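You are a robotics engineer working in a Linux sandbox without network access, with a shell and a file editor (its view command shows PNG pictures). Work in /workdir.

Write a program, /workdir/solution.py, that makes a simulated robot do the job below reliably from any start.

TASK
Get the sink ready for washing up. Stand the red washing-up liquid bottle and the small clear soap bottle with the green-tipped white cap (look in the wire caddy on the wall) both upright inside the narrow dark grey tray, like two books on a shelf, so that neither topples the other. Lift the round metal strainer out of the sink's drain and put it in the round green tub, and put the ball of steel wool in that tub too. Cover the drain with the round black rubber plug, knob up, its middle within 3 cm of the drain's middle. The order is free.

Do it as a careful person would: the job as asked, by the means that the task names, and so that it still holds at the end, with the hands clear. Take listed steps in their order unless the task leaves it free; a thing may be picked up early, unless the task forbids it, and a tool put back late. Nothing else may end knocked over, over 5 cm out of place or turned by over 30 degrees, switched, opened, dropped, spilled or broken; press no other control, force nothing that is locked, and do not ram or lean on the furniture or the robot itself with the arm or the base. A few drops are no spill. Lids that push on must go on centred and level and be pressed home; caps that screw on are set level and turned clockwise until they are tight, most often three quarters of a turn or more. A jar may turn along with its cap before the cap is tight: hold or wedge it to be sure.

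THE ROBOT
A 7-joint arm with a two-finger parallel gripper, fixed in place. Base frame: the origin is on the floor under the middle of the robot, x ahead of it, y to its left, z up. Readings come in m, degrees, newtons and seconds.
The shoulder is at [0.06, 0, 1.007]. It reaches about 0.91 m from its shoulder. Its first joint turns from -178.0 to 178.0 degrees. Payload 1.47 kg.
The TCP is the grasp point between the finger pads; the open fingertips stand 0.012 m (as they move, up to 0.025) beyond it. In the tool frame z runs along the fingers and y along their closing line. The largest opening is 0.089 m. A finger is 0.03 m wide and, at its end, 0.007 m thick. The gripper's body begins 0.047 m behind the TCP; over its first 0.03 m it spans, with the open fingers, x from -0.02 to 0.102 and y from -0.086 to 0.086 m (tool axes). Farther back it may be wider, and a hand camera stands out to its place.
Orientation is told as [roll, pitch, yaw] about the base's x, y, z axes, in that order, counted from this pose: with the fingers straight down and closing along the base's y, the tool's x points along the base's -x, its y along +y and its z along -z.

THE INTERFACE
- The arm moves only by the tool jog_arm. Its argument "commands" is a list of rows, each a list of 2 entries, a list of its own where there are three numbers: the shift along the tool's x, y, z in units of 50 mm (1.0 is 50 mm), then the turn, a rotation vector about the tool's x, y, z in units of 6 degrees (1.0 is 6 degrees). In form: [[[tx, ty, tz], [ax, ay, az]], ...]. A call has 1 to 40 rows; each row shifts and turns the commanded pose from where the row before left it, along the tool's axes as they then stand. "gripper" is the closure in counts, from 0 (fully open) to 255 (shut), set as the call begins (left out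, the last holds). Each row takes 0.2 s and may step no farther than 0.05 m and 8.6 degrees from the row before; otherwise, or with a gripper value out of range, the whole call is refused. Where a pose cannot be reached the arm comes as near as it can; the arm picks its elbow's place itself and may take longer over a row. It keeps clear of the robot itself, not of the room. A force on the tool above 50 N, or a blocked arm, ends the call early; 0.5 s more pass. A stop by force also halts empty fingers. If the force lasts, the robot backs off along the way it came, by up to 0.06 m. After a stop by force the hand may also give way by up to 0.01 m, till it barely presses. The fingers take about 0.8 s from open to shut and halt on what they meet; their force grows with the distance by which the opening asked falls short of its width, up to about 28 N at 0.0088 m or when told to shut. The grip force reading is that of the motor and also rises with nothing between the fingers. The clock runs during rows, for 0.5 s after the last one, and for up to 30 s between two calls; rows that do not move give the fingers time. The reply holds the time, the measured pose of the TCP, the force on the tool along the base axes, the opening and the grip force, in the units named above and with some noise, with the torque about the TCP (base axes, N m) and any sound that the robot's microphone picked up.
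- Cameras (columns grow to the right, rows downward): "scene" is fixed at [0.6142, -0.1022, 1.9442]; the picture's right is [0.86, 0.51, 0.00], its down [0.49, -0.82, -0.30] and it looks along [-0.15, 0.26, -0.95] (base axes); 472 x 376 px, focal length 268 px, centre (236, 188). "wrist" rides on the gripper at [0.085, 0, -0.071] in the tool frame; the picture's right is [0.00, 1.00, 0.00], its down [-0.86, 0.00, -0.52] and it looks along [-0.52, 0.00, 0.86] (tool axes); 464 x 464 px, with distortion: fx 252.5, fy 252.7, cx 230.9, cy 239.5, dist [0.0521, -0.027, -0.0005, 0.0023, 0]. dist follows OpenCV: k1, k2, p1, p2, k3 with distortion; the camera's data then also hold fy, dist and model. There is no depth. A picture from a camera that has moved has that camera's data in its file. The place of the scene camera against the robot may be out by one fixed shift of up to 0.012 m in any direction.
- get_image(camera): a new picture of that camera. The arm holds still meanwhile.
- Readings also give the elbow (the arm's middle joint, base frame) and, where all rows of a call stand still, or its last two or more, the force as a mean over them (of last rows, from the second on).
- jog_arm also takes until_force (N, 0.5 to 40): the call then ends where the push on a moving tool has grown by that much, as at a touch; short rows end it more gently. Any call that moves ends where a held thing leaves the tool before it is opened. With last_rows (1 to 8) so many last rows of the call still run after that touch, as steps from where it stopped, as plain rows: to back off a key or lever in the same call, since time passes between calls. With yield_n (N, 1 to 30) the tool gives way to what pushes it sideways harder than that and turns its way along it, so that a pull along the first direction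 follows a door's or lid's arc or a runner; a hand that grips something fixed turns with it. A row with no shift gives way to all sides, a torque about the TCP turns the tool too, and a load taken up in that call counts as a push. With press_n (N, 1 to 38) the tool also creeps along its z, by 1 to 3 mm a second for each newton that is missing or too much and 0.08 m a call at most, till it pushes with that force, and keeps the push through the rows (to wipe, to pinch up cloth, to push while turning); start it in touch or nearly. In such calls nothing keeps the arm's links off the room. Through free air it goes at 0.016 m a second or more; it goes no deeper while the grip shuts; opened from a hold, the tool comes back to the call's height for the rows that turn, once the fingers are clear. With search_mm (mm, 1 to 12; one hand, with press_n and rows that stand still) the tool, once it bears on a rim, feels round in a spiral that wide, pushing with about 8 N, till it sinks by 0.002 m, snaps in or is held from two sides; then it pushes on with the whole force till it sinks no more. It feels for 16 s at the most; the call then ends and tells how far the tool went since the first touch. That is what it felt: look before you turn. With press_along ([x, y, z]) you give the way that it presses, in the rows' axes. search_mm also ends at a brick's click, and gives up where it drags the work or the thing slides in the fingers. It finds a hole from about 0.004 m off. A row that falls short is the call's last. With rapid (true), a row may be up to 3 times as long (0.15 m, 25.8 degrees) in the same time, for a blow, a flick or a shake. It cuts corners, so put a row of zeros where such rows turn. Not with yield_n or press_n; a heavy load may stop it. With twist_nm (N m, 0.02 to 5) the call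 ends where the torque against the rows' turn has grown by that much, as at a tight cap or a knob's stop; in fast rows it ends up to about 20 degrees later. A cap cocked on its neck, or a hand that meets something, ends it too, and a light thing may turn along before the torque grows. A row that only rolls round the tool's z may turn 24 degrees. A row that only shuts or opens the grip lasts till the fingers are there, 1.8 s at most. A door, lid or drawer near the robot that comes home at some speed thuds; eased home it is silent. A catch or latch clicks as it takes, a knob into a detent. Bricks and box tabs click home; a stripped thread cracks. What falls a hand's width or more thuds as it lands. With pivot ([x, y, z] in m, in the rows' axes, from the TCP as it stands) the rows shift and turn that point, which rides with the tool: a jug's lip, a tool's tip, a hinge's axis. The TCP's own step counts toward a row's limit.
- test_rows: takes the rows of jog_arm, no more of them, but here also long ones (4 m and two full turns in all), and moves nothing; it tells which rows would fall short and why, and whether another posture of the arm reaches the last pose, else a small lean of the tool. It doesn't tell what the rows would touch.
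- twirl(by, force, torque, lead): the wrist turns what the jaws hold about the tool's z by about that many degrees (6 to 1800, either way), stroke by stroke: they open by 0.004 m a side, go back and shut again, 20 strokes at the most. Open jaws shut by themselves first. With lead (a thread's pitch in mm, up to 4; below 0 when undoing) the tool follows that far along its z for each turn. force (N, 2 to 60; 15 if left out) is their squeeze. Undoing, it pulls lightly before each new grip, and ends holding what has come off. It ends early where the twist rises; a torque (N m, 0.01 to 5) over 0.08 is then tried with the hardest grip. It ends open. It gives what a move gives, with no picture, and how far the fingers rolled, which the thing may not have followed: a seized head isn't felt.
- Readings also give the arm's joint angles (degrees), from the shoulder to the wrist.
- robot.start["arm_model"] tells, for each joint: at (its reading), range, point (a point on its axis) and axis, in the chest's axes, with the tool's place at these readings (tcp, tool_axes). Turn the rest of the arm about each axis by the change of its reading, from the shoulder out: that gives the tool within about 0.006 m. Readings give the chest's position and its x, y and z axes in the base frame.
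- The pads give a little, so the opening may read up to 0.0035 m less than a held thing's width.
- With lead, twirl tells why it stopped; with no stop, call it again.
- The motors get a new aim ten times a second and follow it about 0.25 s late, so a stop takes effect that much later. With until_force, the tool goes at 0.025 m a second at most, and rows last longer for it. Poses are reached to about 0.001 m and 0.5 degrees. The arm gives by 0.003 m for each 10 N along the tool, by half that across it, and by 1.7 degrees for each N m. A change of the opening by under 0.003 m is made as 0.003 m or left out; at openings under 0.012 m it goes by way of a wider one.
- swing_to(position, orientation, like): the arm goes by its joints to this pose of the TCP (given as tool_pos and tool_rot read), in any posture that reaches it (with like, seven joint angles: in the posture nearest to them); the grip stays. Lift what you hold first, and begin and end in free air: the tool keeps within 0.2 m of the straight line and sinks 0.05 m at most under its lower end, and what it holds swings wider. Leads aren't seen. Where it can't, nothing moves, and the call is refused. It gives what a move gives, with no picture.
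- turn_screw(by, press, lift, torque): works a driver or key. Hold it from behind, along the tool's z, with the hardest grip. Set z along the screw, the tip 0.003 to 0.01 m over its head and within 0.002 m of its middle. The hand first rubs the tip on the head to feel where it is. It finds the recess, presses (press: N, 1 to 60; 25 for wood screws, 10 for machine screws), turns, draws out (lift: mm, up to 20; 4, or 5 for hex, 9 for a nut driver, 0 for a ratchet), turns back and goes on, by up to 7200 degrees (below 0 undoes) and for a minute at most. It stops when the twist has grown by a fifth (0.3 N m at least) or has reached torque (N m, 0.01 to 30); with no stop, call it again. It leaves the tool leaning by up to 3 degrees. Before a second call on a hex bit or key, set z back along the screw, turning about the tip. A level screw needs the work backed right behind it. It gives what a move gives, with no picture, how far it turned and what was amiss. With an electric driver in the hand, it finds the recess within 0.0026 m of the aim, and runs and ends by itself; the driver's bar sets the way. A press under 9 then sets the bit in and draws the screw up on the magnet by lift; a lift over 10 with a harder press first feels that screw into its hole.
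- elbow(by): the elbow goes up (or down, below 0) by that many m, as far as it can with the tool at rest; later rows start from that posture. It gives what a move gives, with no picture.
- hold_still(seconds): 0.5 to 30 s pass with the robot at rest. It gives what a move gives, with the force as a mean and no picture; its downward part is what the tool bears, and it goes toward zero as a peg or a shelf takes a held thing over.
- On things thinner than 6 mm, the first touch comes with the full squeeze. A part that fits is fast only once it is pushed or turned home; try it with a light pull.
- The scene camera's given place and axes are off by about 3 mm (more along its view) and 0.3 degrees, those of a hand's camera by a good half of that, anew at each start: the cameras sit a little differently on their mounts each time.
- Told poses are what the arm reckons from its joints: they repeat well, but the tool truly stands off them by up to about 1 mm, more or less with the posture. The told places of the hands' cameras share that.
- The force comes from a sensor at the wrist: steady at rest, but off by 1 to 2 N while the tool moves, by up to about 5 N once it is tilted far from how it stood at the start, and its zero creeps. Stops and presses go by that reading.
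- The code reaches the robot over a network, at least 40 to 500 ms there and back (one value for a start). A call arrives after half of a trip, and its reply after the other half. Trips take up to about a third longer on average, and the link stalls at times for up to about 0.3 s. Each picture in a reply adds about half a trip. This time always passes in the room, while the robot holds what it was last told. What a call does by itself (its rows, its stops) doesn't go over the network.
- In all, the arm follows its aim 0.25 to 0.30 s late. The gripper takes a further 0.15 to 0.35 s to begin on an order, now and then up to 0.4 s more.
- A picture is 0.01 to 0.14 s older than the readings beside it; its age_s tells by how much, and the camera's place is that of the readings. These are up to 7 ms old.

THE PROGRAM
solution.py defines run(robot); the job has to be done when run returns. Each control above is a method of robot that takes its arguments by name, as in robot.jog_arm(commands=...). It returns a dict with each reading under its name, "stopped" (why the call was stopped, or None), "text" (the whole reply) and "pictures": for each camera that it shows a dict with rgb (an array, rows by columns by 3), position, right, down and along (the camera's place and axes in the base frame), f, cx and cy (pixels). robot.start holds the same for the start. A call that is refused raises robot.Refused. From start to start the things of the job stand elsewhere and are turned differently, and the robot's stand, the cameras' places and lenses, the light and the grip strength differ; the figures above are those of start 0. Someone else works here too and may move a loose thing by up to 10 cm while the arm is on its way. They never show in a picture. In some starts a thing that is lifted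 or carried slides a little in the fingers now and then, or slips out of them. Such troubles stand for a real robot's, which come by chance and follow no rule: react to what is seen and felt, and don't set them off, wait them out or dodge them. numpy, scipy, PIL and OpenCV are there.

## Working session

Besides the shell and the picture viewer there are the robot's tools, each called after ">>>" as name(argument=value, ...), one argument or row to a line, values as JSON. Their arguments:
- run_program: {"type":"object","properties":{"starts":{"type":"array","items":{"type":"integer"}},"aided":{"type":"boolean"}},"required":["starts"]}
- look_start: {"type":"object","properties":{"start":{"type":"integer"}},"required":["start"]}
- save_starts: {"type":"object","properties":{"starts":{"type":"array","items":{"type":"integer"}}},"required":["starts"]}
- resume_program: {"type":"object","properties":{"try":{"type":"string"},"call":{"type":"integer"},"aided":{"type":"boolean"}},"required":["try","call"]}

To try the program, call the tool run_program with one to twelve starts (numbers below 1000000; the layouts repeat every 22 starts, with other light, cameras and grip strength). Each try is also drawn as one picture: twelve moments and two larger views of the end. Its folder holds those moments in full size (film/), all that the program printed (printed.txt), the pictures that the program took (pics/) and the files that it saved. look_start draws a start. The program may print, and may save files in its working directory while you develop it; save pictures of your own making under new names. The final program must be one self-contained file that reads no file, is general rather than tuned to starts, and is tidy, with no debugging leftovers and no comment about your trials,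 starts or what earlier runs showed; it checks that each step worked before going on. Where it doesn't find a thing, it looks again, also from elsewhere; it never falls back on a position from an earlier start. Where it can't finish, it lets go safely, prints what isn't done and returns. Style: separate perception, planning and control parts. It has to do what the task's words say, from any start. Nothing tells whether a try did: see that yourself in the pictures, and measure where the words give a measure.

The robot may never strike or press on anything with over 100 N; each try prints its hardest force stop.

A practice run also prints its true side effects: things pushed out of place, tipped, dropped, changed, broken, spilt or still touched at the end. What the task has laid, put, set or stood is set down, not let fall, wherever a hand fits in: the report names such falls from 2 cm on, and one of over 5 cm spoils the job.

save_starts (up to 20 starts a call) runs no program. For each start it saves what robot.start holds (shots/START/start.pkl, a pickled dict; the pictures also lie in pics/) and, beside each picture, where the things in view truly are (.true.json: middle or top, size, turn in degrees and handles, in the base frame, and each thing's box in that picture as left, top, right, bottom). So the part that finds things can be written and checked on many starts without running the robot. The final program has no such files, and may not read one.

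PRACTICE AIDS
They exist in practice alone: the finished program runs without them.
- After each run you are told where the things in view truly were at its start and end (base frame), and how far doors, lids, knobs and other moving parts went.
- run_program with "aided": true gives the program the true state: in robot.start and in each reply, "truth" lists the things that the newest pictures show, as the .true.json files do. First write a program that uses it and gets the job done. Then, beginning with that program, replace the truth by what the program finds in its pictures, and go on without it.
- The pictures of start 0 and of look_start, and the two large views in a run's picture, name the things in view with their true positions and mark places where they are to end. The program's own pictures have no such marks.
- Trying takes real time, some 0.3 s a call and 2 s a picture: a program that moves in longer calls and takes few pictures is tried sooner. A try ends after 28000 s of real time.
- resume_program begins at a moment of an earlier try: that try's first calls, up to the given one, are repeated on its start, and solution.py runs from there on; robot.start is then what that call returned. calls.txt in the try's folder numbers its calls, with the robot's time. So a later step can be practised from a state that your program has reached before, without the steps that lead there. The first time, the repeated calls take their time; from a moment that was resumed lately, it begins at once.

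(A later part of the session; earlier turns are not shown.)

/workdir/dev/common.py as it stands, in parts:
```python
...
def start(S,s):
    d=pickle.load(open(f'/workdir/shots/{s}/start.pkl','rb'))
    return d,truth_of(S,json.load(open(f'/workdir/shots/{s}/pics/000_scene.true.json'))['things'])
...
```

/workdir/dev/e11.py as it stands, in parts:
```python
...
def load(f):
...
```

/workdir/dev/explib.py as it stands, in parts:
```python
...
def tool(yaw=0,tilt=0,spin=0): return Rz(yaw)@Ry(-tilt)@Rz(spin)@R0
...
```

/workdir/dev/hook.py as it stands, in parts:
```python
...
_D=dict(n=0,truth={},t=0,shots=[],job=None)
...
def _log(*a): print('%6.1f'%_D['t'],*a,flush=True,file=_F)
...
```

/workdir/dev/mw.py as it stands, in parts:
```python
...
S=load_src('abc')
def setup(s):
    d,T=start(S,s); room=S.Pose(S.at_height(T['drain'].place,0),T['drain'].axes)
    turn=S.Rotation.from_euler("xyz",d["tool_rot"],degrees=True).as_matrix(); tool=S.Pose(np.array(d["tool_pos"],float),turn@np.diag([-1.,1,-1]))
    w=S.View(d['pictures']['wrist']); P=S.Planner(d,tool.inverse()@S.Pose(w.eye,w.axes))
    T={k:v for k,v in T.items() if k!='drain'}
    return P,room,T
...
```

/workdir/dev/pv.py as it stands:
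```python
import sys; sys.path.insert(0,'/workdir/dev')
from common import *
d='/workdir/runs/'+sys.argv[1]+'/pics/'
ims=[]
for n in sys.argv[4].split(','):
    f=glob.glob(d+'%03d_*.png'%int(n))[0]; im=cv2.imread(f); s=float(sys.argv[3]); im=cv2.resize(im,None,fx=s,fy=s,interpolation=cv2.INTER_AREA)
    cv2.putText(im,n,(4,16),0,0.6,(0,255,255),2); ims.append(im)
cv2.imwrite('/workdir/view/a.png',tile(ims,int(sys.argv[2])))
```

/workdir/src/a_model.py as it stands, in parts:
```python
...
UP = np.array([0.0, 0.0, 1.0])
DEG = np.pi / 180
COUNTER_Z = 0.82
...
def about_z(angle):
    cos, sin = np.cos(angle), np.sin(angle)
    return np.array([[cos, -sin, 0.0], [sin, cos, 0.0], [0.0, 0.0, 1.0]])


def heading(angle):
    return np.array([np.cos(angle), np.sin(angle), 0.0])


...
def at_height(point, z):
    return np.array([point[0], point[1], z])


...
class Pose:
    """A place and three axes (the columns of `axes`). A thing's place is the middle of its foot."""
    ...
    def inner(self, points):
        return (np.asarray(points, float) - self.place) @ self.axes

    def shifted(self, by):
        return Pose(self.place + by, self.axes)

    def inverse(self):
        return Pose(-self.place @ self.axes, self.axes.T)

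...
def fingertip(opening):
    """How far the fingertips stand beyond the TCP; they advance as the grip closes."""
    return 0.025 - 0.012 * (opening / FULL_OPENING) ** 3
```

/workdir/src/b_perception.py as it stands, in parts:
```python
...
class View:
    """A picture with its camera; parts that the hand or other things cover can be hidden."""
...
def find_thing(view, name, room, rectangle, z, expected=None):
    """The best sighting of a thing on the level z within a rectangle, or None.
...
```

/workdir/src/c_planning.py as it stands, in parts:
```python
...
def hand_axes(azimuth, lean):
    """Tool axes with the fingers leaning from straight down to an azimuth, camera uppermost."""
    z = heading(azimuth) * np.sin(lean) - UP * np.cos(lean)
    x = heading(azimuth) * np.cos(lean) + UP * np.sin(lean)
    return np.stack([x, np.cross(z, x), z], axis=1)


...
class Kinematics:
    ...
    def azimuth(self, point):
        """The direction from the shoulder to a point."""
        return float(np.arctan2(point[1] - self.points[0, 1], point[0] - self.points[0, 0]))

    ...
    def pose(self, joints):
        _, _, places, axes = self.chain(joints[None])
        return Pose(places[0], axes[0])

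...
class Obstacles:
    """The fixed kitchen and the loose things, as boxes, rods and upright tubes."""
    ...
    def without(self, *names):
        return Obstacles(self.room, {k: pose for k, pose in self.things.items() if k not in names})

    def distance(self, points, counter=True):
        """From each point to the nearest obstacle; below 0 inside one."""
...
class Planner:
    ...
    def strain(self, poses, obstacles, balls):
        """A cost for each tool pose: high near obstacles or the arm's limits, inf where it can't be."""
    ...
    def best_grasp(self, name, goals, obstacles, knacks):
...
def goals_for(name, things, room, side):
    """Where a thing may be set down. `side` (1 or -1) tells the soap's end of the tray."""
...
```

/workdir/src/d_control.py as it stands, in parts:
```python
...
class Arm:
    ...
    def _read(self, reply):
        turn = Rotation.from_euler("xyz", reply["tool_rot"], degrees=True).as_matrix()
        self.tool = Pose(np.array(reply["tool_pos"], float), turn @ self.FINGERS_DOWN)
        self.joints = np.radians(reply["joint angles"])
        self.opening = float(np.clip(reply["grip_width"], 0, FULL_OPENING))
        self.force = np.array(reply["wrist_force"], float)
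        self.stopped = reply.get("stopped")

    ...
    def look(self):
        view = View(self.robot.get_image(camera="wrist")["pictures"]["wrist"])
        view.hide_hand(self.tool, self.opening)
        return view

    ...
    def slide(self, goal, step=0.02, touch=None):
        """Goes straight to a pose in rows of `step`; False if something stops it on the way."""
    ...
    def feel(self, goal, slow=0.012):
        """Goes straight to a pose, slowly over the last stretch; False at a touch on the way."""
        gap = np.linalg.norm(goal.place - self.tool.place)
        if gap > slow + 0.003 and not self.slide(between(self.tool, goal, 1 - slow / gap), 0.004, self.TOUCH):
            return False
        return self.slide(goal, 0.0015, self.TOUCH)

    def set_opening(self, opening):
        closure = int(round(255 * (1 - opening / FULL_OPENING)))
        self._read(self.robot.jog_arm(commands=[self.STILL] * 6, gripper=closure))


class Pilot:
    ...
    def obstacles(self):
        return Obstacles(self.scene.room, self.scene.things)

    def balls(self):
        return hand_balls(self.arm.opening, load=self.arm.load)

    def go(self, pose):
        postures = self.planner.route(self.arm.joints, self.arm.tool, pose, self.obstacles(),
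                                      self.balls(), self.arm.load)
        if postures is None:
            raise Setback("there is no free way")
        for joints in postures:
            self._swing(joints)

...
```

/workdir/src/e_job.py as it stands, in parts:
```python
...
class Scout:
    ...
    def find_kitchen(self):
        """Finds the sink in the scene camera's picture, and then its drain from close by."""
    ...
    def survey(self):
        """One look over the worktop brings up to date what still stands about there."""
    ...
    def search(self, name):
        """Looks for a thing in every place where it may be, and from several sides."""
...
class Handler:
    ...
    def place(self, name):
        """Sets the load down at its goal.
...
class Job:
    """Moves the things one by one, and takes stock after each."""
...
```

View /workdir/view/a.png

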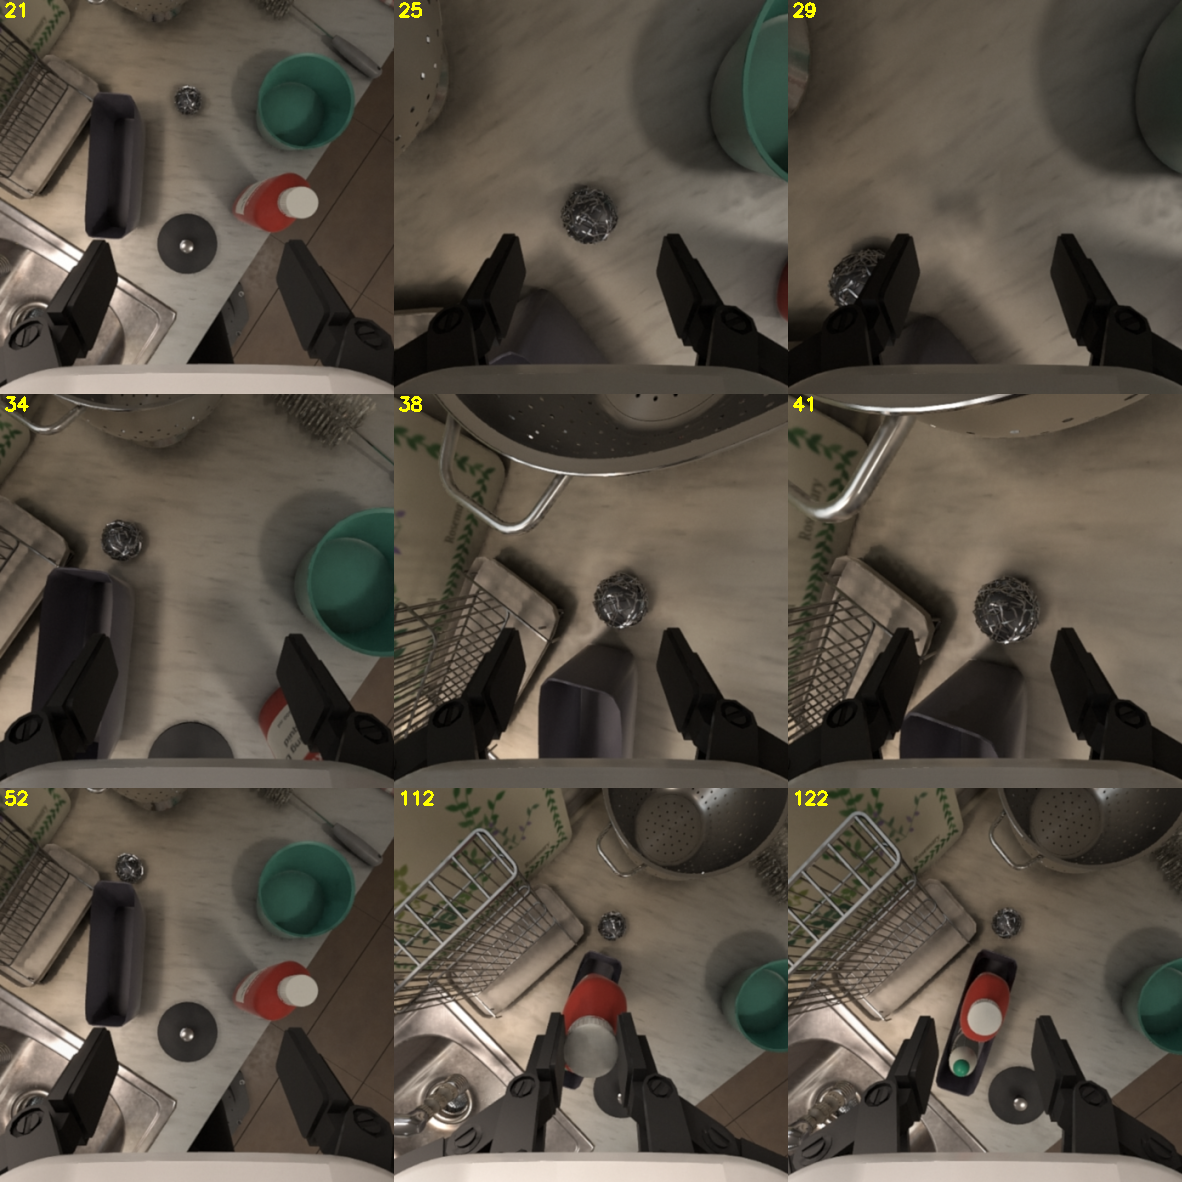

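```bash
cd /workdir; python3 dev/pv.py 024_start51 3 0.85 125,129,134,137,145,150,153,163,167; cat > dev/pp.py <<'E'
import sys; sys.path.insert(0,'/workdir/dev')
from mw import *
s=int(sys.argv[2]); P,room,T=setup(s)
d='/workdir/runs/'+sys.argv[1]+'/pics/'
for n in sys.argv[3].split(','):
    f=glob.glob(d+'%03d_*.json'%int(n))[0]; j=json.load(open(f)); j['rgb']=cv2.imread(f[:-4]+'png')[...,::-1]
    v=S.View(j); tool=S.Pose(v.eye,v.axes)@P.mount.inverse()
    R=S.Pose(np.array([*map(float,sys.argv[4].split(',')),0]))
    w=S.find_thing(v,'wool',R,S.WORKTOP,S.COUNTER_Z)
    print(n,'tool',R.inner(tool.place),'az %.0f lean %.0f roll %.0f'%(np.degrees(np.arctan2(tool.axes[1,2],tool.axes[0,2])),np.degrees(np.arccos(-tool.axes[2,2])),np.degrees(np.arcsin(tool.axes[2,1]))),'wool',w and (R.inner(w.pose.place),round(w.merit,2)))
E
python3 dev/pp.py 024_start51 7 21,25,34,38,41,52,125,129,134,137,145,150,153,163,167 0.547,0.047
```

```text
21 tool [-0.2015 -0.4821  1.1295] az -57 lean 31 roll 0 wool (array([-0.0666, -0.6606,  0.82  ]), 0.81)
25 tool [-0.0657 -0.6554  0.9248] az -95 lean 20 roll -0 wool (array([-0.0648, -0.6624,  0.82  ]), 0.99)
34 tool [-0.111  -0.5944  1.0024] az -55 lean 31 roll 0 wool (array([ 0.0286, -0.6298,  0.82  ]), 0.96)
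38 tool [ 0.0146 -0.6238  0.9349] az -14 lean 29 roll -21 wool (array([ 0.0302, -0.6286,  0.82  ]), 0.94)
41 tool [ 0.0158 -0.6226  0.8975] az -14 lean 29 roll -21 wool (array([ 0.0301, -0.6294,  0.82  ]), 0.97)
52 tool [-0.2023 -0.4826  1.1291] az -56 lean 31 roll -0 wool (array([ 0.0471, -0.631 ,  0.82  ]), 0.76)
125 tool [-0.2029 -0.4824  1.1293] az -57 lean 31 roll -0 wool (array([ 0.0467, -0.6327,  0.82  ]), 0.69)
129 tool [-0.2025 -0.4826  1.1294] az -57 lean 31 roll -0 wool (array([ 0.0464, -0.633 ,  0.82  ]), 0.69)
134 tool [ 0.029  -0.6342  0.9309] az 15 lean 63 roll 14 wool (array([ 0.0477, -0.6332,  0.82  ]), 0.97)
137 tool [ 0.0321 -0.634   0.9165] az 15 lean 63 roll 14 wool (array([ 0.0478, -0.6333,  0.82  ]), 0.97)
145 tool [-0.2023 -0.4828  1.1289] az -57 lean 31 roll -0 wool (array([ 0.0475, -0.6313,  0.82  ]), 0.75)
150 tool [ 0.0325 -0.6309  0.9353] az 14 lean 51 roll 21 wool (array([ 0.0445, -0.6356,  0.82  ]), 0.94)
153 tool [ 0.0292 -0.6352  0.8976] az 14 lean 51 roll 21 wool (array([ 0.0456, -0.634 ,  0.82  ]), 0.96)
163 tool [-0.2015 -0.4831  1.129 ] az -57 lean 31 roll -0 wool (array([-0.2108, -0.4414,  0.82  ]), 0.18)
167 tool [-0.2015 -0.4831  1.129 ] az -57 lean 31 roll -0 wool (array([-0.2108, -0.4414,  0.82  ]), 0.2)
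```

View /workdir/view/a.png

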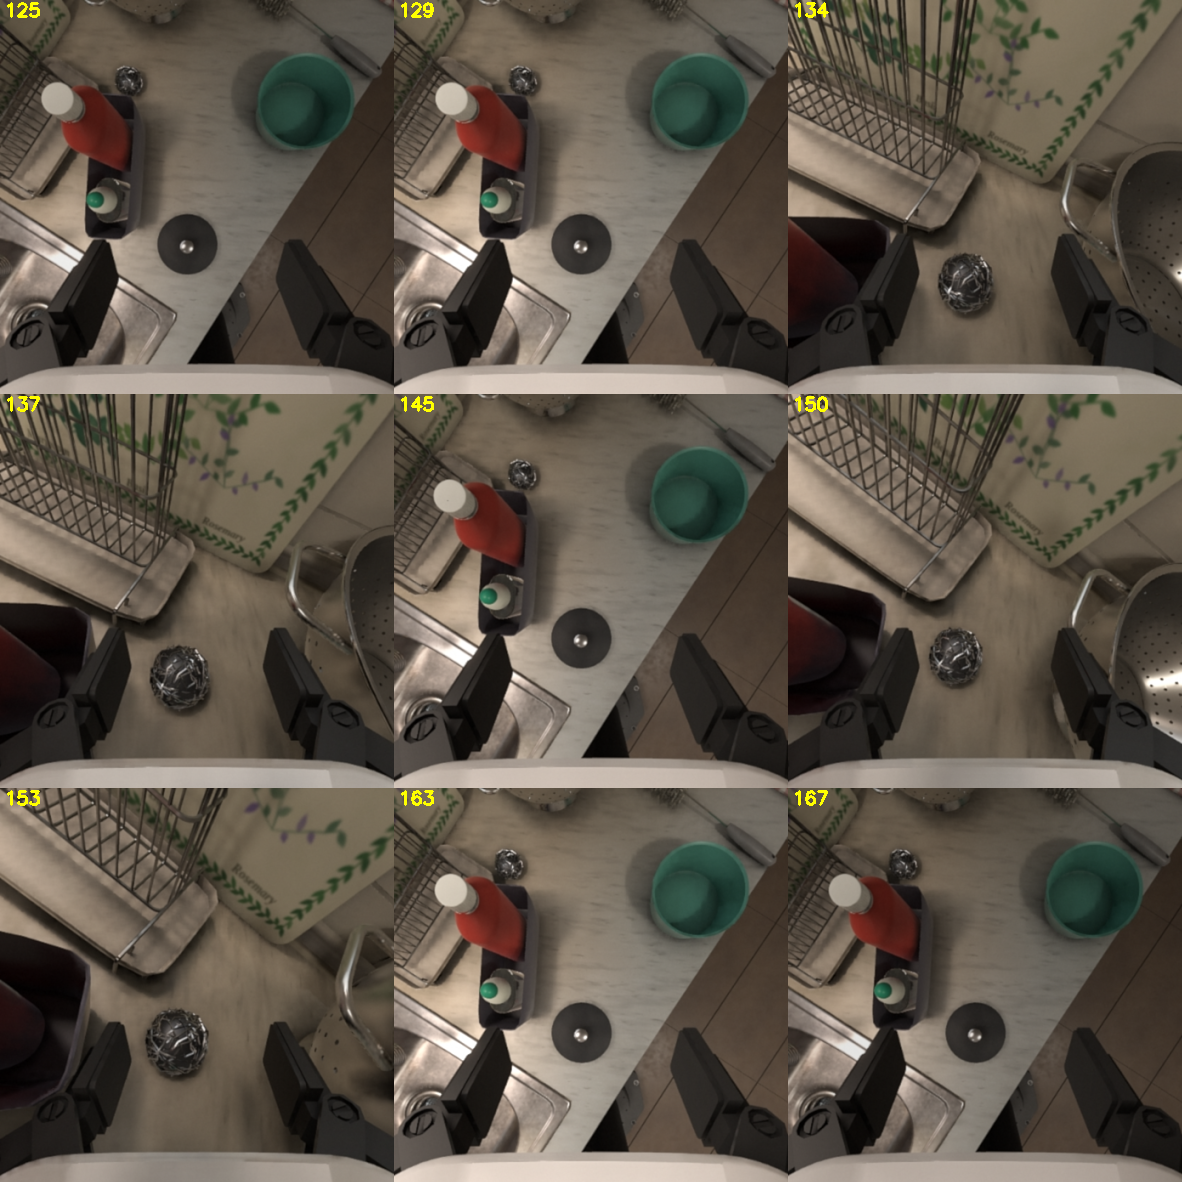

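```bash
cd /workdir; nproc; cat dev/x_knack.py; cat build.sh; grep -h "TRUTH wool" runs/*/log.txt | cut -c1-120 | tail -40
```

```text
2


# ---- experiment: force the awkward wool grasps
import os as _os, re as _re
_START=int(_re.search(r'start(\d+)',_os.getcwd()).group(1))
_K={3:((62,),(0,0.012)),6:((55,),(14,0.012)),16:((48,),(-14,0.012)),11:((41,),(21,0.008)),21:((55,),(-21,0.008)),2:((62,),(-21,0.008))}[_START]
_tr=Planner.transfer
def _transfer(self,name,goals,obstacles):
    if name!='wool': return _tr(self,name,goals,obstacles)
    keep=GRIPS['wool']; GRIPS['wool']=replace(keep,leans=_K[0])
    r=self.best_grasp(name,goals,obstacles,[_K[1]]); GRIPS['wool']=keep
    _log('knack',r)
    return r if r[1] else _tr(self,name,goals,obstacles)
Planner.transfer=_transfer
Job.STEPS={'wool':'wool'}; Job.MOST_TRIES=3
#!/bin/bash
cd /workdir
python3 - "$@" <<'P'
import glob,sys
s='\n\n'.join(open(f).read() for f in sorted(glob.glob('src/*.py')))
if 'dev' in sys.argv: s+=open('dev/hook.py').read()
for a in sys.argv[1:]:
    if a.endswith('.py'): s+=open(a).read()
open('solution.py','w').write(s)
compile(s,'solution.py','exec')
P
 646.7    TRUTH wool [0.369, -0.782, 0.839] -> [0.373, -0.788, 0.839] yaw -164.0 -164.0 tilt 0
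 227.2    TRUTH wool [0.331, -0.726, 0.839] -> [0.337, -0.733, 0.839] yaw -165.0 -158.0 tilt 0
 234.4    TRUTH wool [0.664, -0.148, 0.839] -> [0.674, -0.148, 0.839] yaw 163.0 159.0 tilt 0
 236.8    TRUTH wool [0.674, -0.148, 0.839] -> [0.676, -0.143, 0.839] yaw 159.0 147.0 tilt 0
 588.7    TRUTH wool [0.343, -0.652, 0.839] -> [0.346, -0.66, 0.839] yaw -179.0 -177.0 tilt 0
 233.8    TRUTH wool [0.344, -0.65, 0.839] -> [0.348, -0.654, 0.839] yaw 179.0 178.0 tilt 0
 527.7    TRUTH wool [0.5, -0.66, 0.835] -> [0.471, -0.703, 0.835] yaw -90.0 -99.0 tilt 0
  48.3    TRUTH wool [0.476, -0.702, 0.835] -> [0.44, -0.632, 0.835] yaw 0.0 1.0 tilt 0
 457.4    TRUTH wool [0.323, -0.737, 0.839] -> [0.33, -0.741, 0.839] yaw 82.0 84.0 tilt 0
 297.3    TRUTH wool [0.461, -0.708, 0.839] -> [0.467, -0.711, 0.839] yaw -43.0 -50.0 tilt 0
  48.7    TRUTH wool [0.745, -0.024, 0.835] -> [0.749, -0.024, 0.836] yaw -104.0 -100.0 tilt 4
 310.3    TRUTH wool [0.66, -0.151, 0.844] -> [0.665, -0.151, 0.844] yaw 4.0 3.0 tilt 116
 313.6    TRUTH wool [0.404, -0.702, 0.839] -> [0.409, -0.706, 0.839] yaw -32.0 -32.0 tilt 0
 290.6    TRUTH wool [0.367, -0.732, 0.839] -> [0.369, -0.738, 0.839] yaw -61.0 -58.0 tilt 0
 307.3    TRUTH wool [0.328, -0.672, 0.839] -> [0.335, -0.681, 0.839] yaw -136.0 -136.0 tilt 0
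 281.2    TRUTH wool [0.5, -0.66, 0.835] -> [0.412, -0.669, 0.835] yaw -90.0 -93.0 tilt 0
 366.5    TRUTH wool [0.326, -0.754, 0.839] -> [0.328, -0.758, 0.839] yaw -51.0 -51.0 tilt 0
 301.4    TRUTH wool [0.342, -0.648, 0.839] -> [0.346, -0.651, 0.839] yaw -173.0 -173.0 tilt 0
 229.6    TRUTH wool [0.321, -0.701, 0.839] -> [0.323, -0.717, 0.839] yaw 139.0 147.0 tilt 0
 221.9    TRUTH wool [0.354, -0.732, 0.839] -> [0.36, -0.739, 0.839] yaw -76.0 -76.0 tilt 0
 296.5    TRUTH wool [0.355, -0.763, 0.839] -> [0.359, -0.769, 0.839] yaw -56.0 -56.0 tilt 0
 213.2    TRUTH wool [0.339, -0.674, 0.844] -> [0.341, -0.684, 0.844] yaw -36.0 -35.0 tilt 116
 216.7    TRUTH wool [0.416, -0.721, 0.839] -> [0.431, -0.744, 0.839] yaw -142.0 -130.0 tilt 0
 259.8    TRUTH wool [0.803, -0.189, 0.839] -> [0.809, -0.19, 0.839] yaw -16.0 -17.0 tilt 0
 200.3    TRUTH wool [0.327, -0.759, 0.839] -> [0.322, -0.764, 0.839] yaw -112.0 -105.0 tilt 0
 213.9    TRUTH wool [0.421, -0.727, 0.839] -> [0.424, -0.73, 0.839] yaw -145.0 -147.0 tilt 0
 198.5    TRUTH wool [0.326, -0.755, 0.839] -> [0.329, -0.761, 0.839] yaw -114.0 -115.0 tilt 0
  36.8    TRUTH wool [0.476, -0.702, 0.835] -> [0.525, -0.772, 0.835] yaw 0.0 -2.0 tilt 0
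 434.6    TRUTH wool [0.463, -0.707, 0.845] -> [0.47, -0.709, 0.845] yaw 112.0 111.0 tilt 117
  33.2    TRUTH wool [0.5, -0.61, 0.835] -> [0.492, -0.635, 0.835] yaw -90.0 -93.0 tilt 0
  33.2    TRUTH wool [0.492, -0.635, 0.835] -> [0.487, -0.653, 0.835] yaw -93.0 -95.0 tilt 0
  35.5    TRUTH wool [0.487, -0.653, 0.835] -> [0.483, -0.666, 0.835] yaw -95.0 -97.0 tilt 0
  36.0    TRUTH wool [0.476, -0.702, 0.835] -> [0.412, -0.71, 0.835] yaw 0.0 -18.0 tilt 0
 200.6    TRUTH wool [0.457, -0.708, 0.839] -> [0.462, -0.712, 0.839] yaw -32.0 -31.0 tilt 0
 244.1    TRUTH wool [0.409, -0.655, 0.839] -> [0.418, -0.658, 0.839] yaw 6.0 5.0 tilt 0
 207.9    TRUTH wool [0.365, -0.727, 0.839] -> [0.366, -0.732, 0.839] yaw -63.0 -62.0 tilt 0
 215.1    TRUTH wool [0.332, -0.674, 0.839] -> [0.339, -0.682, 0.839] yaw -145.0 -148.0 tilt 0
 207.3    TRUTH wool [0.291, -0.704, 0.839] -> [0.295, -0.709, 0.839] yaw -3.0 -3.0 tilt 0
  33.1    TRUTH wool [0.6, -0.61, 0.835] -> [0.573, -0.654, 0.835] yaw -90.0 -93.0 tilt 0
 101.2    TRUTH wool [0.409, -0.528, 0.835] -> [0.413, -0.53, 0.835] yaw -75.0 -75.0 tilt 0
```

```bash
cd /workdir; cat > dev/mw2.py <<'E'
import sys; sys.path.insert(0,'/workdir/dev')
from mw import *
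def job(s):
    P,room,T=setup(s); rng=np.random.default_rng(s); out=[]
    free=S.Obstacles(room,T).without('wool')
    while len(out)<int(sys.argv[1]):
        p=T['wool'].place+rng.uniform(0.05,0.1)*S.heading(rng.uniform(0,6.283))
        if free.distance(p[None]+0.015*S.UP,counter=False)[0]<0.032: continue
        things=dict(T,wool=S.Pose(p)); goals=S.goals_for('wool',things,room,1); O=S.Obstacles(room,things)
        c0,_=P.best_grasp('wool',goals,O,[(0,0)])
        cs=[np.nan]*3
        if c0>3:
            cs=[P.best_grasp('wool',goals,O,k)[0] for k in ([(-14,0),(14,0)],[(0,0.012)],[(-14,0.012),(14,0.012)])]
        out.append((s,*p[:2],*room.inner(p)[:2],c0,*cs))
    return out
if __name__=='__main__':
    with Pool(2) as Q: R=np.array(sum(Q.map(job,range(22)),[]))
    np.save('/workdir/dev/mw2.npy',R); c=R[:,5]
    print(len(R),'plain<=3',(c<=3).sum(),'<=5',(c<=5).sum(),'finite',np.isfinite(c).sum())
    bad=R[~np.isfinite(c)]
    print('roll',np.isfinite(bad[:,6]).sum(),'short',np.isfinite(bad[:,7]).sum(),'both',np.isfinite(bad[:,8]).sum(),'any',np.isfinite(bad[:,6:9]).any(axis=1).sum(),'of',len(bad))
    for r in bad: print(r[[0,3,4,6,7,8]].round(3))
E
time python3 dev/mw2.py 10
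```

```text
220 plain<=3 50 <=5 128 finite 156
roll 41 short 19 both 47 any 49 of 64
[ 0.    -0.026 -0.745    inf    inf    inf]
[ 0.    -0.019 -0.729  6.254  7.415  7.788]
[ 2.    -0.066 -0.597  5.164    inf  7.313]
[ 2.    -0.058 -0.736  7.452  7.834  8.426]
[ 2.    -0.082 -0.71   4.921  6.881  6.892]
[ 2.    -0.082 -0.72   5.453  8.452  7.257]
[ 2.    -0.087 -0.747    inf    inf  8.949]
[ 2.    -0.02  -0.593    inf    inf    inf]
[ 2.    -0.114 -0.662  4.512  7.669  6.729]
[ 3.    -0.149 -0.743  6.228  7.646  7.366]
[ 4.    -0.006 -0.577  5.35     inf  7.335]
[ 4.     0.033 -0.687  5.618  7.618  7.604]
[ 5.    -0.025 -0.764    inf    inf    inf]
[ 5.    -0.041 -0.784    inf    inf    inf]
[ 5.    -0.015 -0.753    inf    inf    inf]
[ 5.    -0.044 -0.821    inf    inf    inf]
[ 6.    -0.016 -0.7    9.207    inf  9.914]
[ 6.     0.003 -0.664  8.589    inf 10.218]
[ 6.    -0.027 -0.746    inf    inf    inf]
[ 6.    -0.01  -0.698  9.456    inf 10.265]
[ 7.     0.001 -0.711  5.385    inf  7.495]
[ 7.    -0.018 -0.708  4.361  6.985  6.453]
[ 7.     0.017 -0.668  5.561    inf  7.581]
[ 7.     0.014 -0.64   5.539    inf  7.739]
[ 8.    -0.045 -0.792  4.716  7.375  7.04 ]
[ 9.     0.027 -0.701    inf    inf  8.32 ]
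[ 9.     0.021 -0.627  5.296  6.886  7.415]
[ 9.    -0.026 -0.754  5.474  7.261  6.951]
[10.    -0.001 -0.692  5.233    inf  7.019]
[10.    -0.005 -0.709  5.211    inf  7.268]
[10.    -0.057 -0.823  5.854    inf  7.218]
[11.     0.032 -0.643    inf    inf    inf]
[11.     0.005 -0.682    inf    inf  8.423]
[11.     0.017 -0.589  5.157    inf  7.452]
[11.    -0.004 -0.69     inf    inf    inf]
[11.     0.02  -0.65   5.46     inf  7.853]
[11.     0.011 -0.658  5.616    inf  7.752]
[11.     0.005 -0.646  5.626    inf    inf]
[11.    -0.02  -0.7    4.938  6.794  7.485]
[12.     0.012 -0.678  4.923  7.001  7.138]
[12.     0.019 -0.689  5.564    inf  7.164]
[12.     0.032 -0.685  5.528  7.087  7.273]
[13.    -0.032 -0.8      inf    inf    inf]
[13.    -0.008 -0.725  5.139  7.13   7.364]
[13.    -0.064 -0.785    inf  6.824    inf]
[13.    -0.002 -0.73   5.561    inf  7.418]
[14.    -0.003 -0.658  5.602    inf  7.548]
[14.    -0.026 -0.738  5.705  8.325  7.491]
[15.    -0.013 -0.735    inf  9.578  9.893]
[15.     0.001 -0.595    inf    inf    inf]
[15.     0.026 -0.685  8.769    inf 10.   ]
[16.    -0.008 -0.742    inf    inf  9.1  ]
[17.     0.002 -0.579  5.229    inf  7.95 ]
[17.     0.039 -0.649  5.952    inf  8.015]
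[17.     0.042 -0.636    inf    inf  7.824]
[17.    -0.104 -0.643  6.276    inf  8.487]
[17.    -0.122 -0.634    inf    inf    inf]
[17.    -0.003 -0.709  6.021    inf  8.331]
[20.     0.044 -0.654  4.85     inf  7.188]
[21.     0.025 -0.612    inf    inf    inf]
[21.     0.034 -0.667    inf    inf    inf]
[21.     0.007 -0.611    inf    inf    inf]
[21.    -0.091 -0.745  6.608  8.416  7.637]
[21.     0.025 -0.657    inf    inf  9.21 ]
real	3m14.842s
user	6m8.631s
sys	0m7.408s
```

```bash
cd /workdir; cp -r src src_before_rake; cat > dev/x_rake.py <<'E'


# ---- experiment: draw the wool over the counter with the fingertips
import os as _os, re as _re
_START=int(_re.search(r'start(\d+)',_os.getcwd()).group(1))
def _work(self):
    self.scout.find_kitchen(); self.scout.survey()
    arm,scene,pilot=self.arm,self.scene,self.handler.pilot
    home=scene.things['wool'].place.copy()
    plan={3:[(20,0.0,0.0,180),(20,0.0,0.0,0),(20,0.0,0.0,90),(20,0.0,0.0,-90),(45,0.0,0.0,180),(45,0.0,0.0,0),(45,0,0.0,90),(45,0,0.0,-90)],
          16:[(20,0.022,0.0,180),(20,0.022,0.0,0),(20,0.022,0.0,90),(20,0.022,0.0,-90),(45,0.022,0.0,180),(45,0.022,0.0,0),(45,0.022,0.0,90),(45,0.022,0.0,-90)]}[_START]
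    for lean,opening,beyond,way in plan:
        wool=scene.things['wool']
        az=self.planner.arm.azimuth(wool.place)
        axes=hand_axes(az,lean*DEG)
        corner=wool.place+0.03*UP+beyond*heading(az)
        tool=Pose(corner-axes@[-0.015,0,fingertip(opening)],axes)
        arm.set_opening(opening)
        try: pilot.go(tool.shifted(0.04*UP))
        except Setback: _log('skip',lean,way); continue
        arm.look(); c0=np.array(_D['truth']['wool']['centre'])
        arm.feel(tool.shifted(-0.014*UP),0.022)
        _log('down',round(arm.tool.place[2]-tool.place[2],4),arm.force)
        arm._read(arm.robot.hold_still(seconds=0.5)); _log('rest',arm.force)
        ok=arm.slide(arm.tool.shifted(0.035*heading(az+way*DEG)),0.004,8.0)
        _log('drawn',ok,arm.force)
        arm.slide(arm.tool.shifted(0.06*UP),0.01)
        v=arm.look(); c1=np.array(_D['truth']['wool']['centre'])
        _log('RAKE lean',lean,'open',opening,'way',way,'moved',((c1-c0)@about_z(az+way*DEG)*1000).round(0),'tilt',_D['truth']['wool'].get('tilt'))
        scene.things['wool']=Pose(at_height(c1,COUNTER_Z))
Job.work=_work
Job.STEPS={'wool':'wool'}
E
./build.sh dev dev/x_rake.py
```

```text
(no output)
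```

>>> run_program(
  starts=[3,16],
  aided=true,
)

```text
start 3: the program ran to its end; ended at 94 s after 49 calls; force stops 0; side effects: washing up liquid/cap is still touched; picture: runs/025_start3/film.png
truly, at the start (base frame, m): washing-up liquid bottle middle [0.28, -0.569, 0.921], turned -32.0 degrees; door tray top [0.51, -0.423, 0.824], turned -93.0 degrees; dish soap bottle middle [0.757, 0.039, 0.995], turned 1.0 degrees; drain strainer middle [0.547, -0.003, 0.629], turned -90.0 degrees; small plastic tub middle [0.291, -0.721, 0.852], turned 0.0 degrees; steel scourer middle [0.476, -0.702, 0.835], turned 0.0 degrees; sink plug middle [0.28, -0.402, 0.835], turned 80.0 degrees; plug hole top [0.547, -0.003, 0.654], turned -90.0 degrees; cap of the red washing-up liquid bottle middle [0.28, -0.569, 1.018], turned -32.0 degrees
truly, at the end (base frame, m): washing-up liquid bottle middle [0.279, -0.573, 0.922], turned -35.0 degrees; door tray top [0.51, -0.423, 0.824], turned -93.0 degrees; dish soap bottle middle [0.757, 0.039, 0.995], turned 1.0 degrees; drain strainer middle [0.547, -0.003, 0.629], turned -90.0 degrees; small plastic tub middle [0.291, -0.721, 0.852], turned 0.0 degrees; steel scourer middle [0.477, -0.7, 0.835], turned 0.0 degrees; sink plug middle [0.28, -0.402, 0.835], turned 80.0 degrees; plug hole top [0.547, -0.003, 0.654], turned -90.0 degrees; bottle brush middle [0.38, -0.9, 0.852], turned 0.0 degrees; top drawer of the right unit middle [0.437, -0.75, 0.702], slid to 0.0 (shut 0.0, open 0.455); colander middle [0.65, -0.81, 0.882], turned -90.0 degrees; storage tray middle [0.51, -0.423, 0.861], turned -93.0 degrees; wire utensil holder middle [0.672, -0.472, 0.935], turned -90.0 degrees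; cutting board middle [0.778, -0.5, 0.949], turned -90.0 degrees
truly, parts that move: swivel spout turns from 41 (shut) to 0 (open) degrees: 41 at the start, 41 to 41 on the way, 41 at the end; filter tap knob turns from 0 (shut) to 90 (open) degrees: -0 at the start, -0 to -0 on the way, -0 at the end; mixer lever turns from 0 (shut) to 24 (open) degrees: -0 at the start, -0 to -0 on the way, -0 at the end; top drawer of the right unit slides from 0 (shut) to 455 (open) mm: 0 at the start, 0 to 0 on the way, 0 at the end
Not done: wool (not seen in its place).

start 16: the program ran to its end; ended at 90 s after 48 calls; force stops 0; side effects: washing up liquid/cap is still touched; picture: runs/025_start16/film.png
truly, at the start (base frame, m): washing-up liquid bottle middle [0.283, -0.534, 0.921], turned -11.0 degrees; door tray top [0.456, -0.461, 0.824], turned -94.0 degrees; dish soap bottle middle [0.767, 0.049, 0.995], turned 109.0 degrees; drain strainer middle [0.547, -0.003, 0.629], turned -90.0 degrees; small plastic tub middle [0.294, -0.684, 0.852], turned 77.0 degrees; steel scourer middle [0.482, -0.671, 0.835], turned 84.0 degrees; sink plug middle [0.332, -0.384, 0.835], turned -9.0 degrees; plug hole top [0.547, -0.003, 0.654], turned -90.0 degrees; rubber band end middle [0.629, -0.233, 0.985]; rubber band middle [0.666, -0.17, 1.026]; rubber band middle [0.669, -0.167, 1.025]; swivel spout middle [0.626, -0.207, 0.958], turned to 41.0 degrees (shut 41.0, open 0.0); rubber band middle [0.674, -0.162, 1.025]; rubber band middle [0.677, -0.16, 1.025]; rubber band middle [0.68, -0.157, 1.025]; mixer lever middle [0.7, -0.139, 1.071], turned to -0.0 degrees (shut 0.0, open 24.0)
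truly, at the end (base frame, m): washing-up liquid bottle middle [0.282, -0.543, 0.923], turned -15.0 degrees; door tray top [0.457, -0.442, 0.824], turned -97.0 degrees; dish soap bottle middle [0.767, 0.049, 0.995], turned 109.0 degrees; drain strainer middle [0.547, -0.003, 0.629], turned -90.0 degrees; small plastic tub middle [0.294, -0.684, 0.852], turned 77.0 degrees; steel scourer middle [0.486, -0.669, 0.835], turned 83.0 degrees; sink plug middle [0.332, -0.384, 0.835], turned -9.0 degrees; plug hole top [0.547, -0.003, 0.654], turned -90.0 degrees; cap of the red washing-up liquid bottle middle [0.28, -0.55, 1.019], turned -15.0 degrees; top drawer of the right unit middle [0.437, -0.75, 0.702], slid to 0.0 (shut 0.0, open 0.455); colander middle [0.65, -0.81, 0.882], turned -90.0 degrees; bottle brush middle [0.38, -0.9, 0.852], turned 0.0 degrees; storage tray middle [0.457, -0.442, 0.861], turned -97.0 degrees; wire utensil holder middle [0.672, -0.472, 0.935], turned -90.0 degrees; cutting board middle [0.778, -0.5, 0.949], turned -90.0 degrees; second drawer of the right unit middle [0.437, -0.75, 0.561], slid to 0.0 (shut 0.0, open 0.455)
truly, parts that move: swivel spout turns from 41 (shut) to 0 (open) degrees: 41 at the start, 41 to 41 on the way, 41 at the end; mixer lever turns from 0 (shut) to 24 (open) degrees: -0 at the start, -0 to -0 on the way, -0 at the end; top drawer of the right unit slides from 0 (shut) to 455 (open) mm: 0 at the start, 0 to 0 on the way, 0 at the end; second drawer of the right unit slides from 0 (shut) to 455 (open) mm: 0 at the start, 0 to 0 on the way, 0 at the end
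Not done: wool (not seen in its place).
```

```bash
cd /workdir; grep -h "RAKE\|down\|rest\|drawn\|skip\|EXC" runs/025_start*/log.txt | cut -c1-150
```

```text
  17.5 skip 20 180
  19.5 skip 20 0
  21.6 skip 20 90
  23.6 skip 20 -90
  34.8 down 0.0003 [-1.1 -1.4  2.1]
  36.1 rest [-1.4 -1.4  1.6]
  38.7 drawn True [-1.3 -1.7  1.1]
  40.7 RAKE lean 45 open 0.022 way 180 moved [1. 0. 0.] tilt 0
  50.3 down 0.0002 [-1.1 -1.3  2.1]
  51.6 rest [-1.  -1.5  1.5]
  54.2 drawn True [-1.4 -1.7  1.3]
  56.4 RAKE lean 45 open 0.022 way 0 moved [1. 0. 0.] tilt 0
  66.2 down 0.0002 [-1.1 -1.3  2.1]
  67.5 rest [-1.1 -1.2  1.5]
  70.2 drawn True [-1.1 -1.3  1.5]
  72.2 RAKE lean 45 open 0.022 way 90 moved [ 6. -0.  0.] tilt 0
  83.1 down 0.0 [-1.5 -1.1  1.8]
  84.3 rest [-1.3 -1.3  1.3]
  87.0 drawn True [-1.  -1.5  1.3]
  89.2 RAKE lean 45 open 0.022 way -90 moved [1. 0. 0.] tilt 0
  17.9 skip 20 180
  20.1 skip 20 0
  22.3 skip 20 90
  24.4 skip 20 -90
  36.2 down -0.0006 [-0.2  0.1  0.8]
  37.7 rest [-0.2  0.1  0.2]
  40.4 drawn True [ 0.  -0.1  0.1]
  42.6 RAKE lean 45 open 0.0 way 180 moved [ 2. -0.  0.] tilt 0
  53.2 down -0.0007 [0.  0.2 0.7]
  54.6 rest [0.3 0.2 0.1]
  57.4 drawn True [ 0.3  0.3 -0.3]
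  59.6 RAKE lean 45 open 0.0 way 0 moved [ 2. -0.  0.] tilt 0
  70.1 down -0.0006 [0.1 0.1 0.6]
  71.5 rest [0.  0.3 0.2]
  74.3 drawn True [ 0.2  0.  -0.2]
  76.4 RAKE lean 45 open 0 way 90 moved [3. 2. 0.] tilt 0
  86.8 down -0.0006 [-0.2 -0.1  0.7]
  88.2 rest [ 0.  -0.1  0.2]
  91.0 drawn True [0.1 0.1 0. ]
  93.3 RAKE lean 45 open 0 way -90 moved [1. 0. 0.] tilt 0
```

```bash
cd /workdir; cat > dev/x_rake.py <<'E'


# ---- experiment: draw the wool over the counter with the fingertips
import os as _os, re as _re
_START=int(_re.search(r'start(\d+)',_os.getcwd()).group(1))
def _work(self):
    self.scout.find_kitchen(); self.scout.survey()
    arm,scene,pilot=self.arm,self.scene,self.handler.pilot
    op={4:0.0,10:0.022,9:0.0,14:0.034}[_START]
    for lean,way in product((20,50),(180,0,90,-90)):
        opening=op; wool=scene.things['wool']
        arm.set_opening(opening)
        azs=self.planner.arm.azimuth(wool.place)+np.arange(-120,121,10)*DEG
        def tool_at(az):
            axes=hand_axes(az,lean*DEG); return Pose(wool.place+0.03*UP-axes@[-0.015,0,fingertip(opening)],axes)
        tools=[tool_at(az) for az in azs]
        poses=[p for t,az in zip(tools,azs) for p in (t.shifted(0.04*UP),t.shifted(-0.008*UP),t.shifted(-0.008*UP+0.035*heading(az+way*DEG)))]
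        cost=self.planner.strain(poses,pilot.obstacles().without('wool'),pilot.balls()).reshape(-1,3).max(axis=1)
        k=np.argmin(cost); az,tool=azs[k],tools[k]
        if not np.isfinite(cost[k]): _log('skip',lean,way); continue
        try: pilot.go(tool.shifted(0.04*UP))
        except Setback: _log('skip2',lean,way); continue
        arm.look(); c0=np.array(_D['truth']['wool']['centre'])
        arm.feel(tool.shifted(-0.014*UP),0.022)
        _log('down',round(arm.tool.place[2]-tool.place[2],4),arm.force)
        if _START==9:
            step=arm.tool.axes.T@heading(az+way*DEG)*0.0035/0.05
            arm._read(arm.robot.jog_arm(commands=[arm.STILL]*3+[[step.tolist(),[0,0,0]]]*10,press_n=4,press_along=(arm.tool.axes.T@-UP).tolist())); ok=arm.stopped
        else:
            arm.slide(arm.tool.shifted(-0.003*UP),0.0015)
            _log('rest',arm.force)
            ok=arm.slide(arm.tool.shifted(0.035*heading(az+way*DEG)),0.004,12.0)
        _log('drawn',ok,arm.force,round(arm.tool.place[2]-tool.place[2],4))
        arm.slide(arm.tool.shifted(0.06*UP),0.01)
        v=arm.look(); c1=np.array(_D['truth']['wool']['centre'])
        _log('RAKE lean',lean,'open',opening,'way',way,'moved',((c1-c0)@about_z(az+way*DEG)*1000).round(0),'tilt',_D['truth']['wool'].get('tilt'))
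        scene.things['wool']=Pose(at_height(c1,COUNTER_Z))
Job.work=_work
Job.STEPS={'wool':'wool'}
E
./build.sh dev dev/x_rake.py
```

```text
(no output)
```

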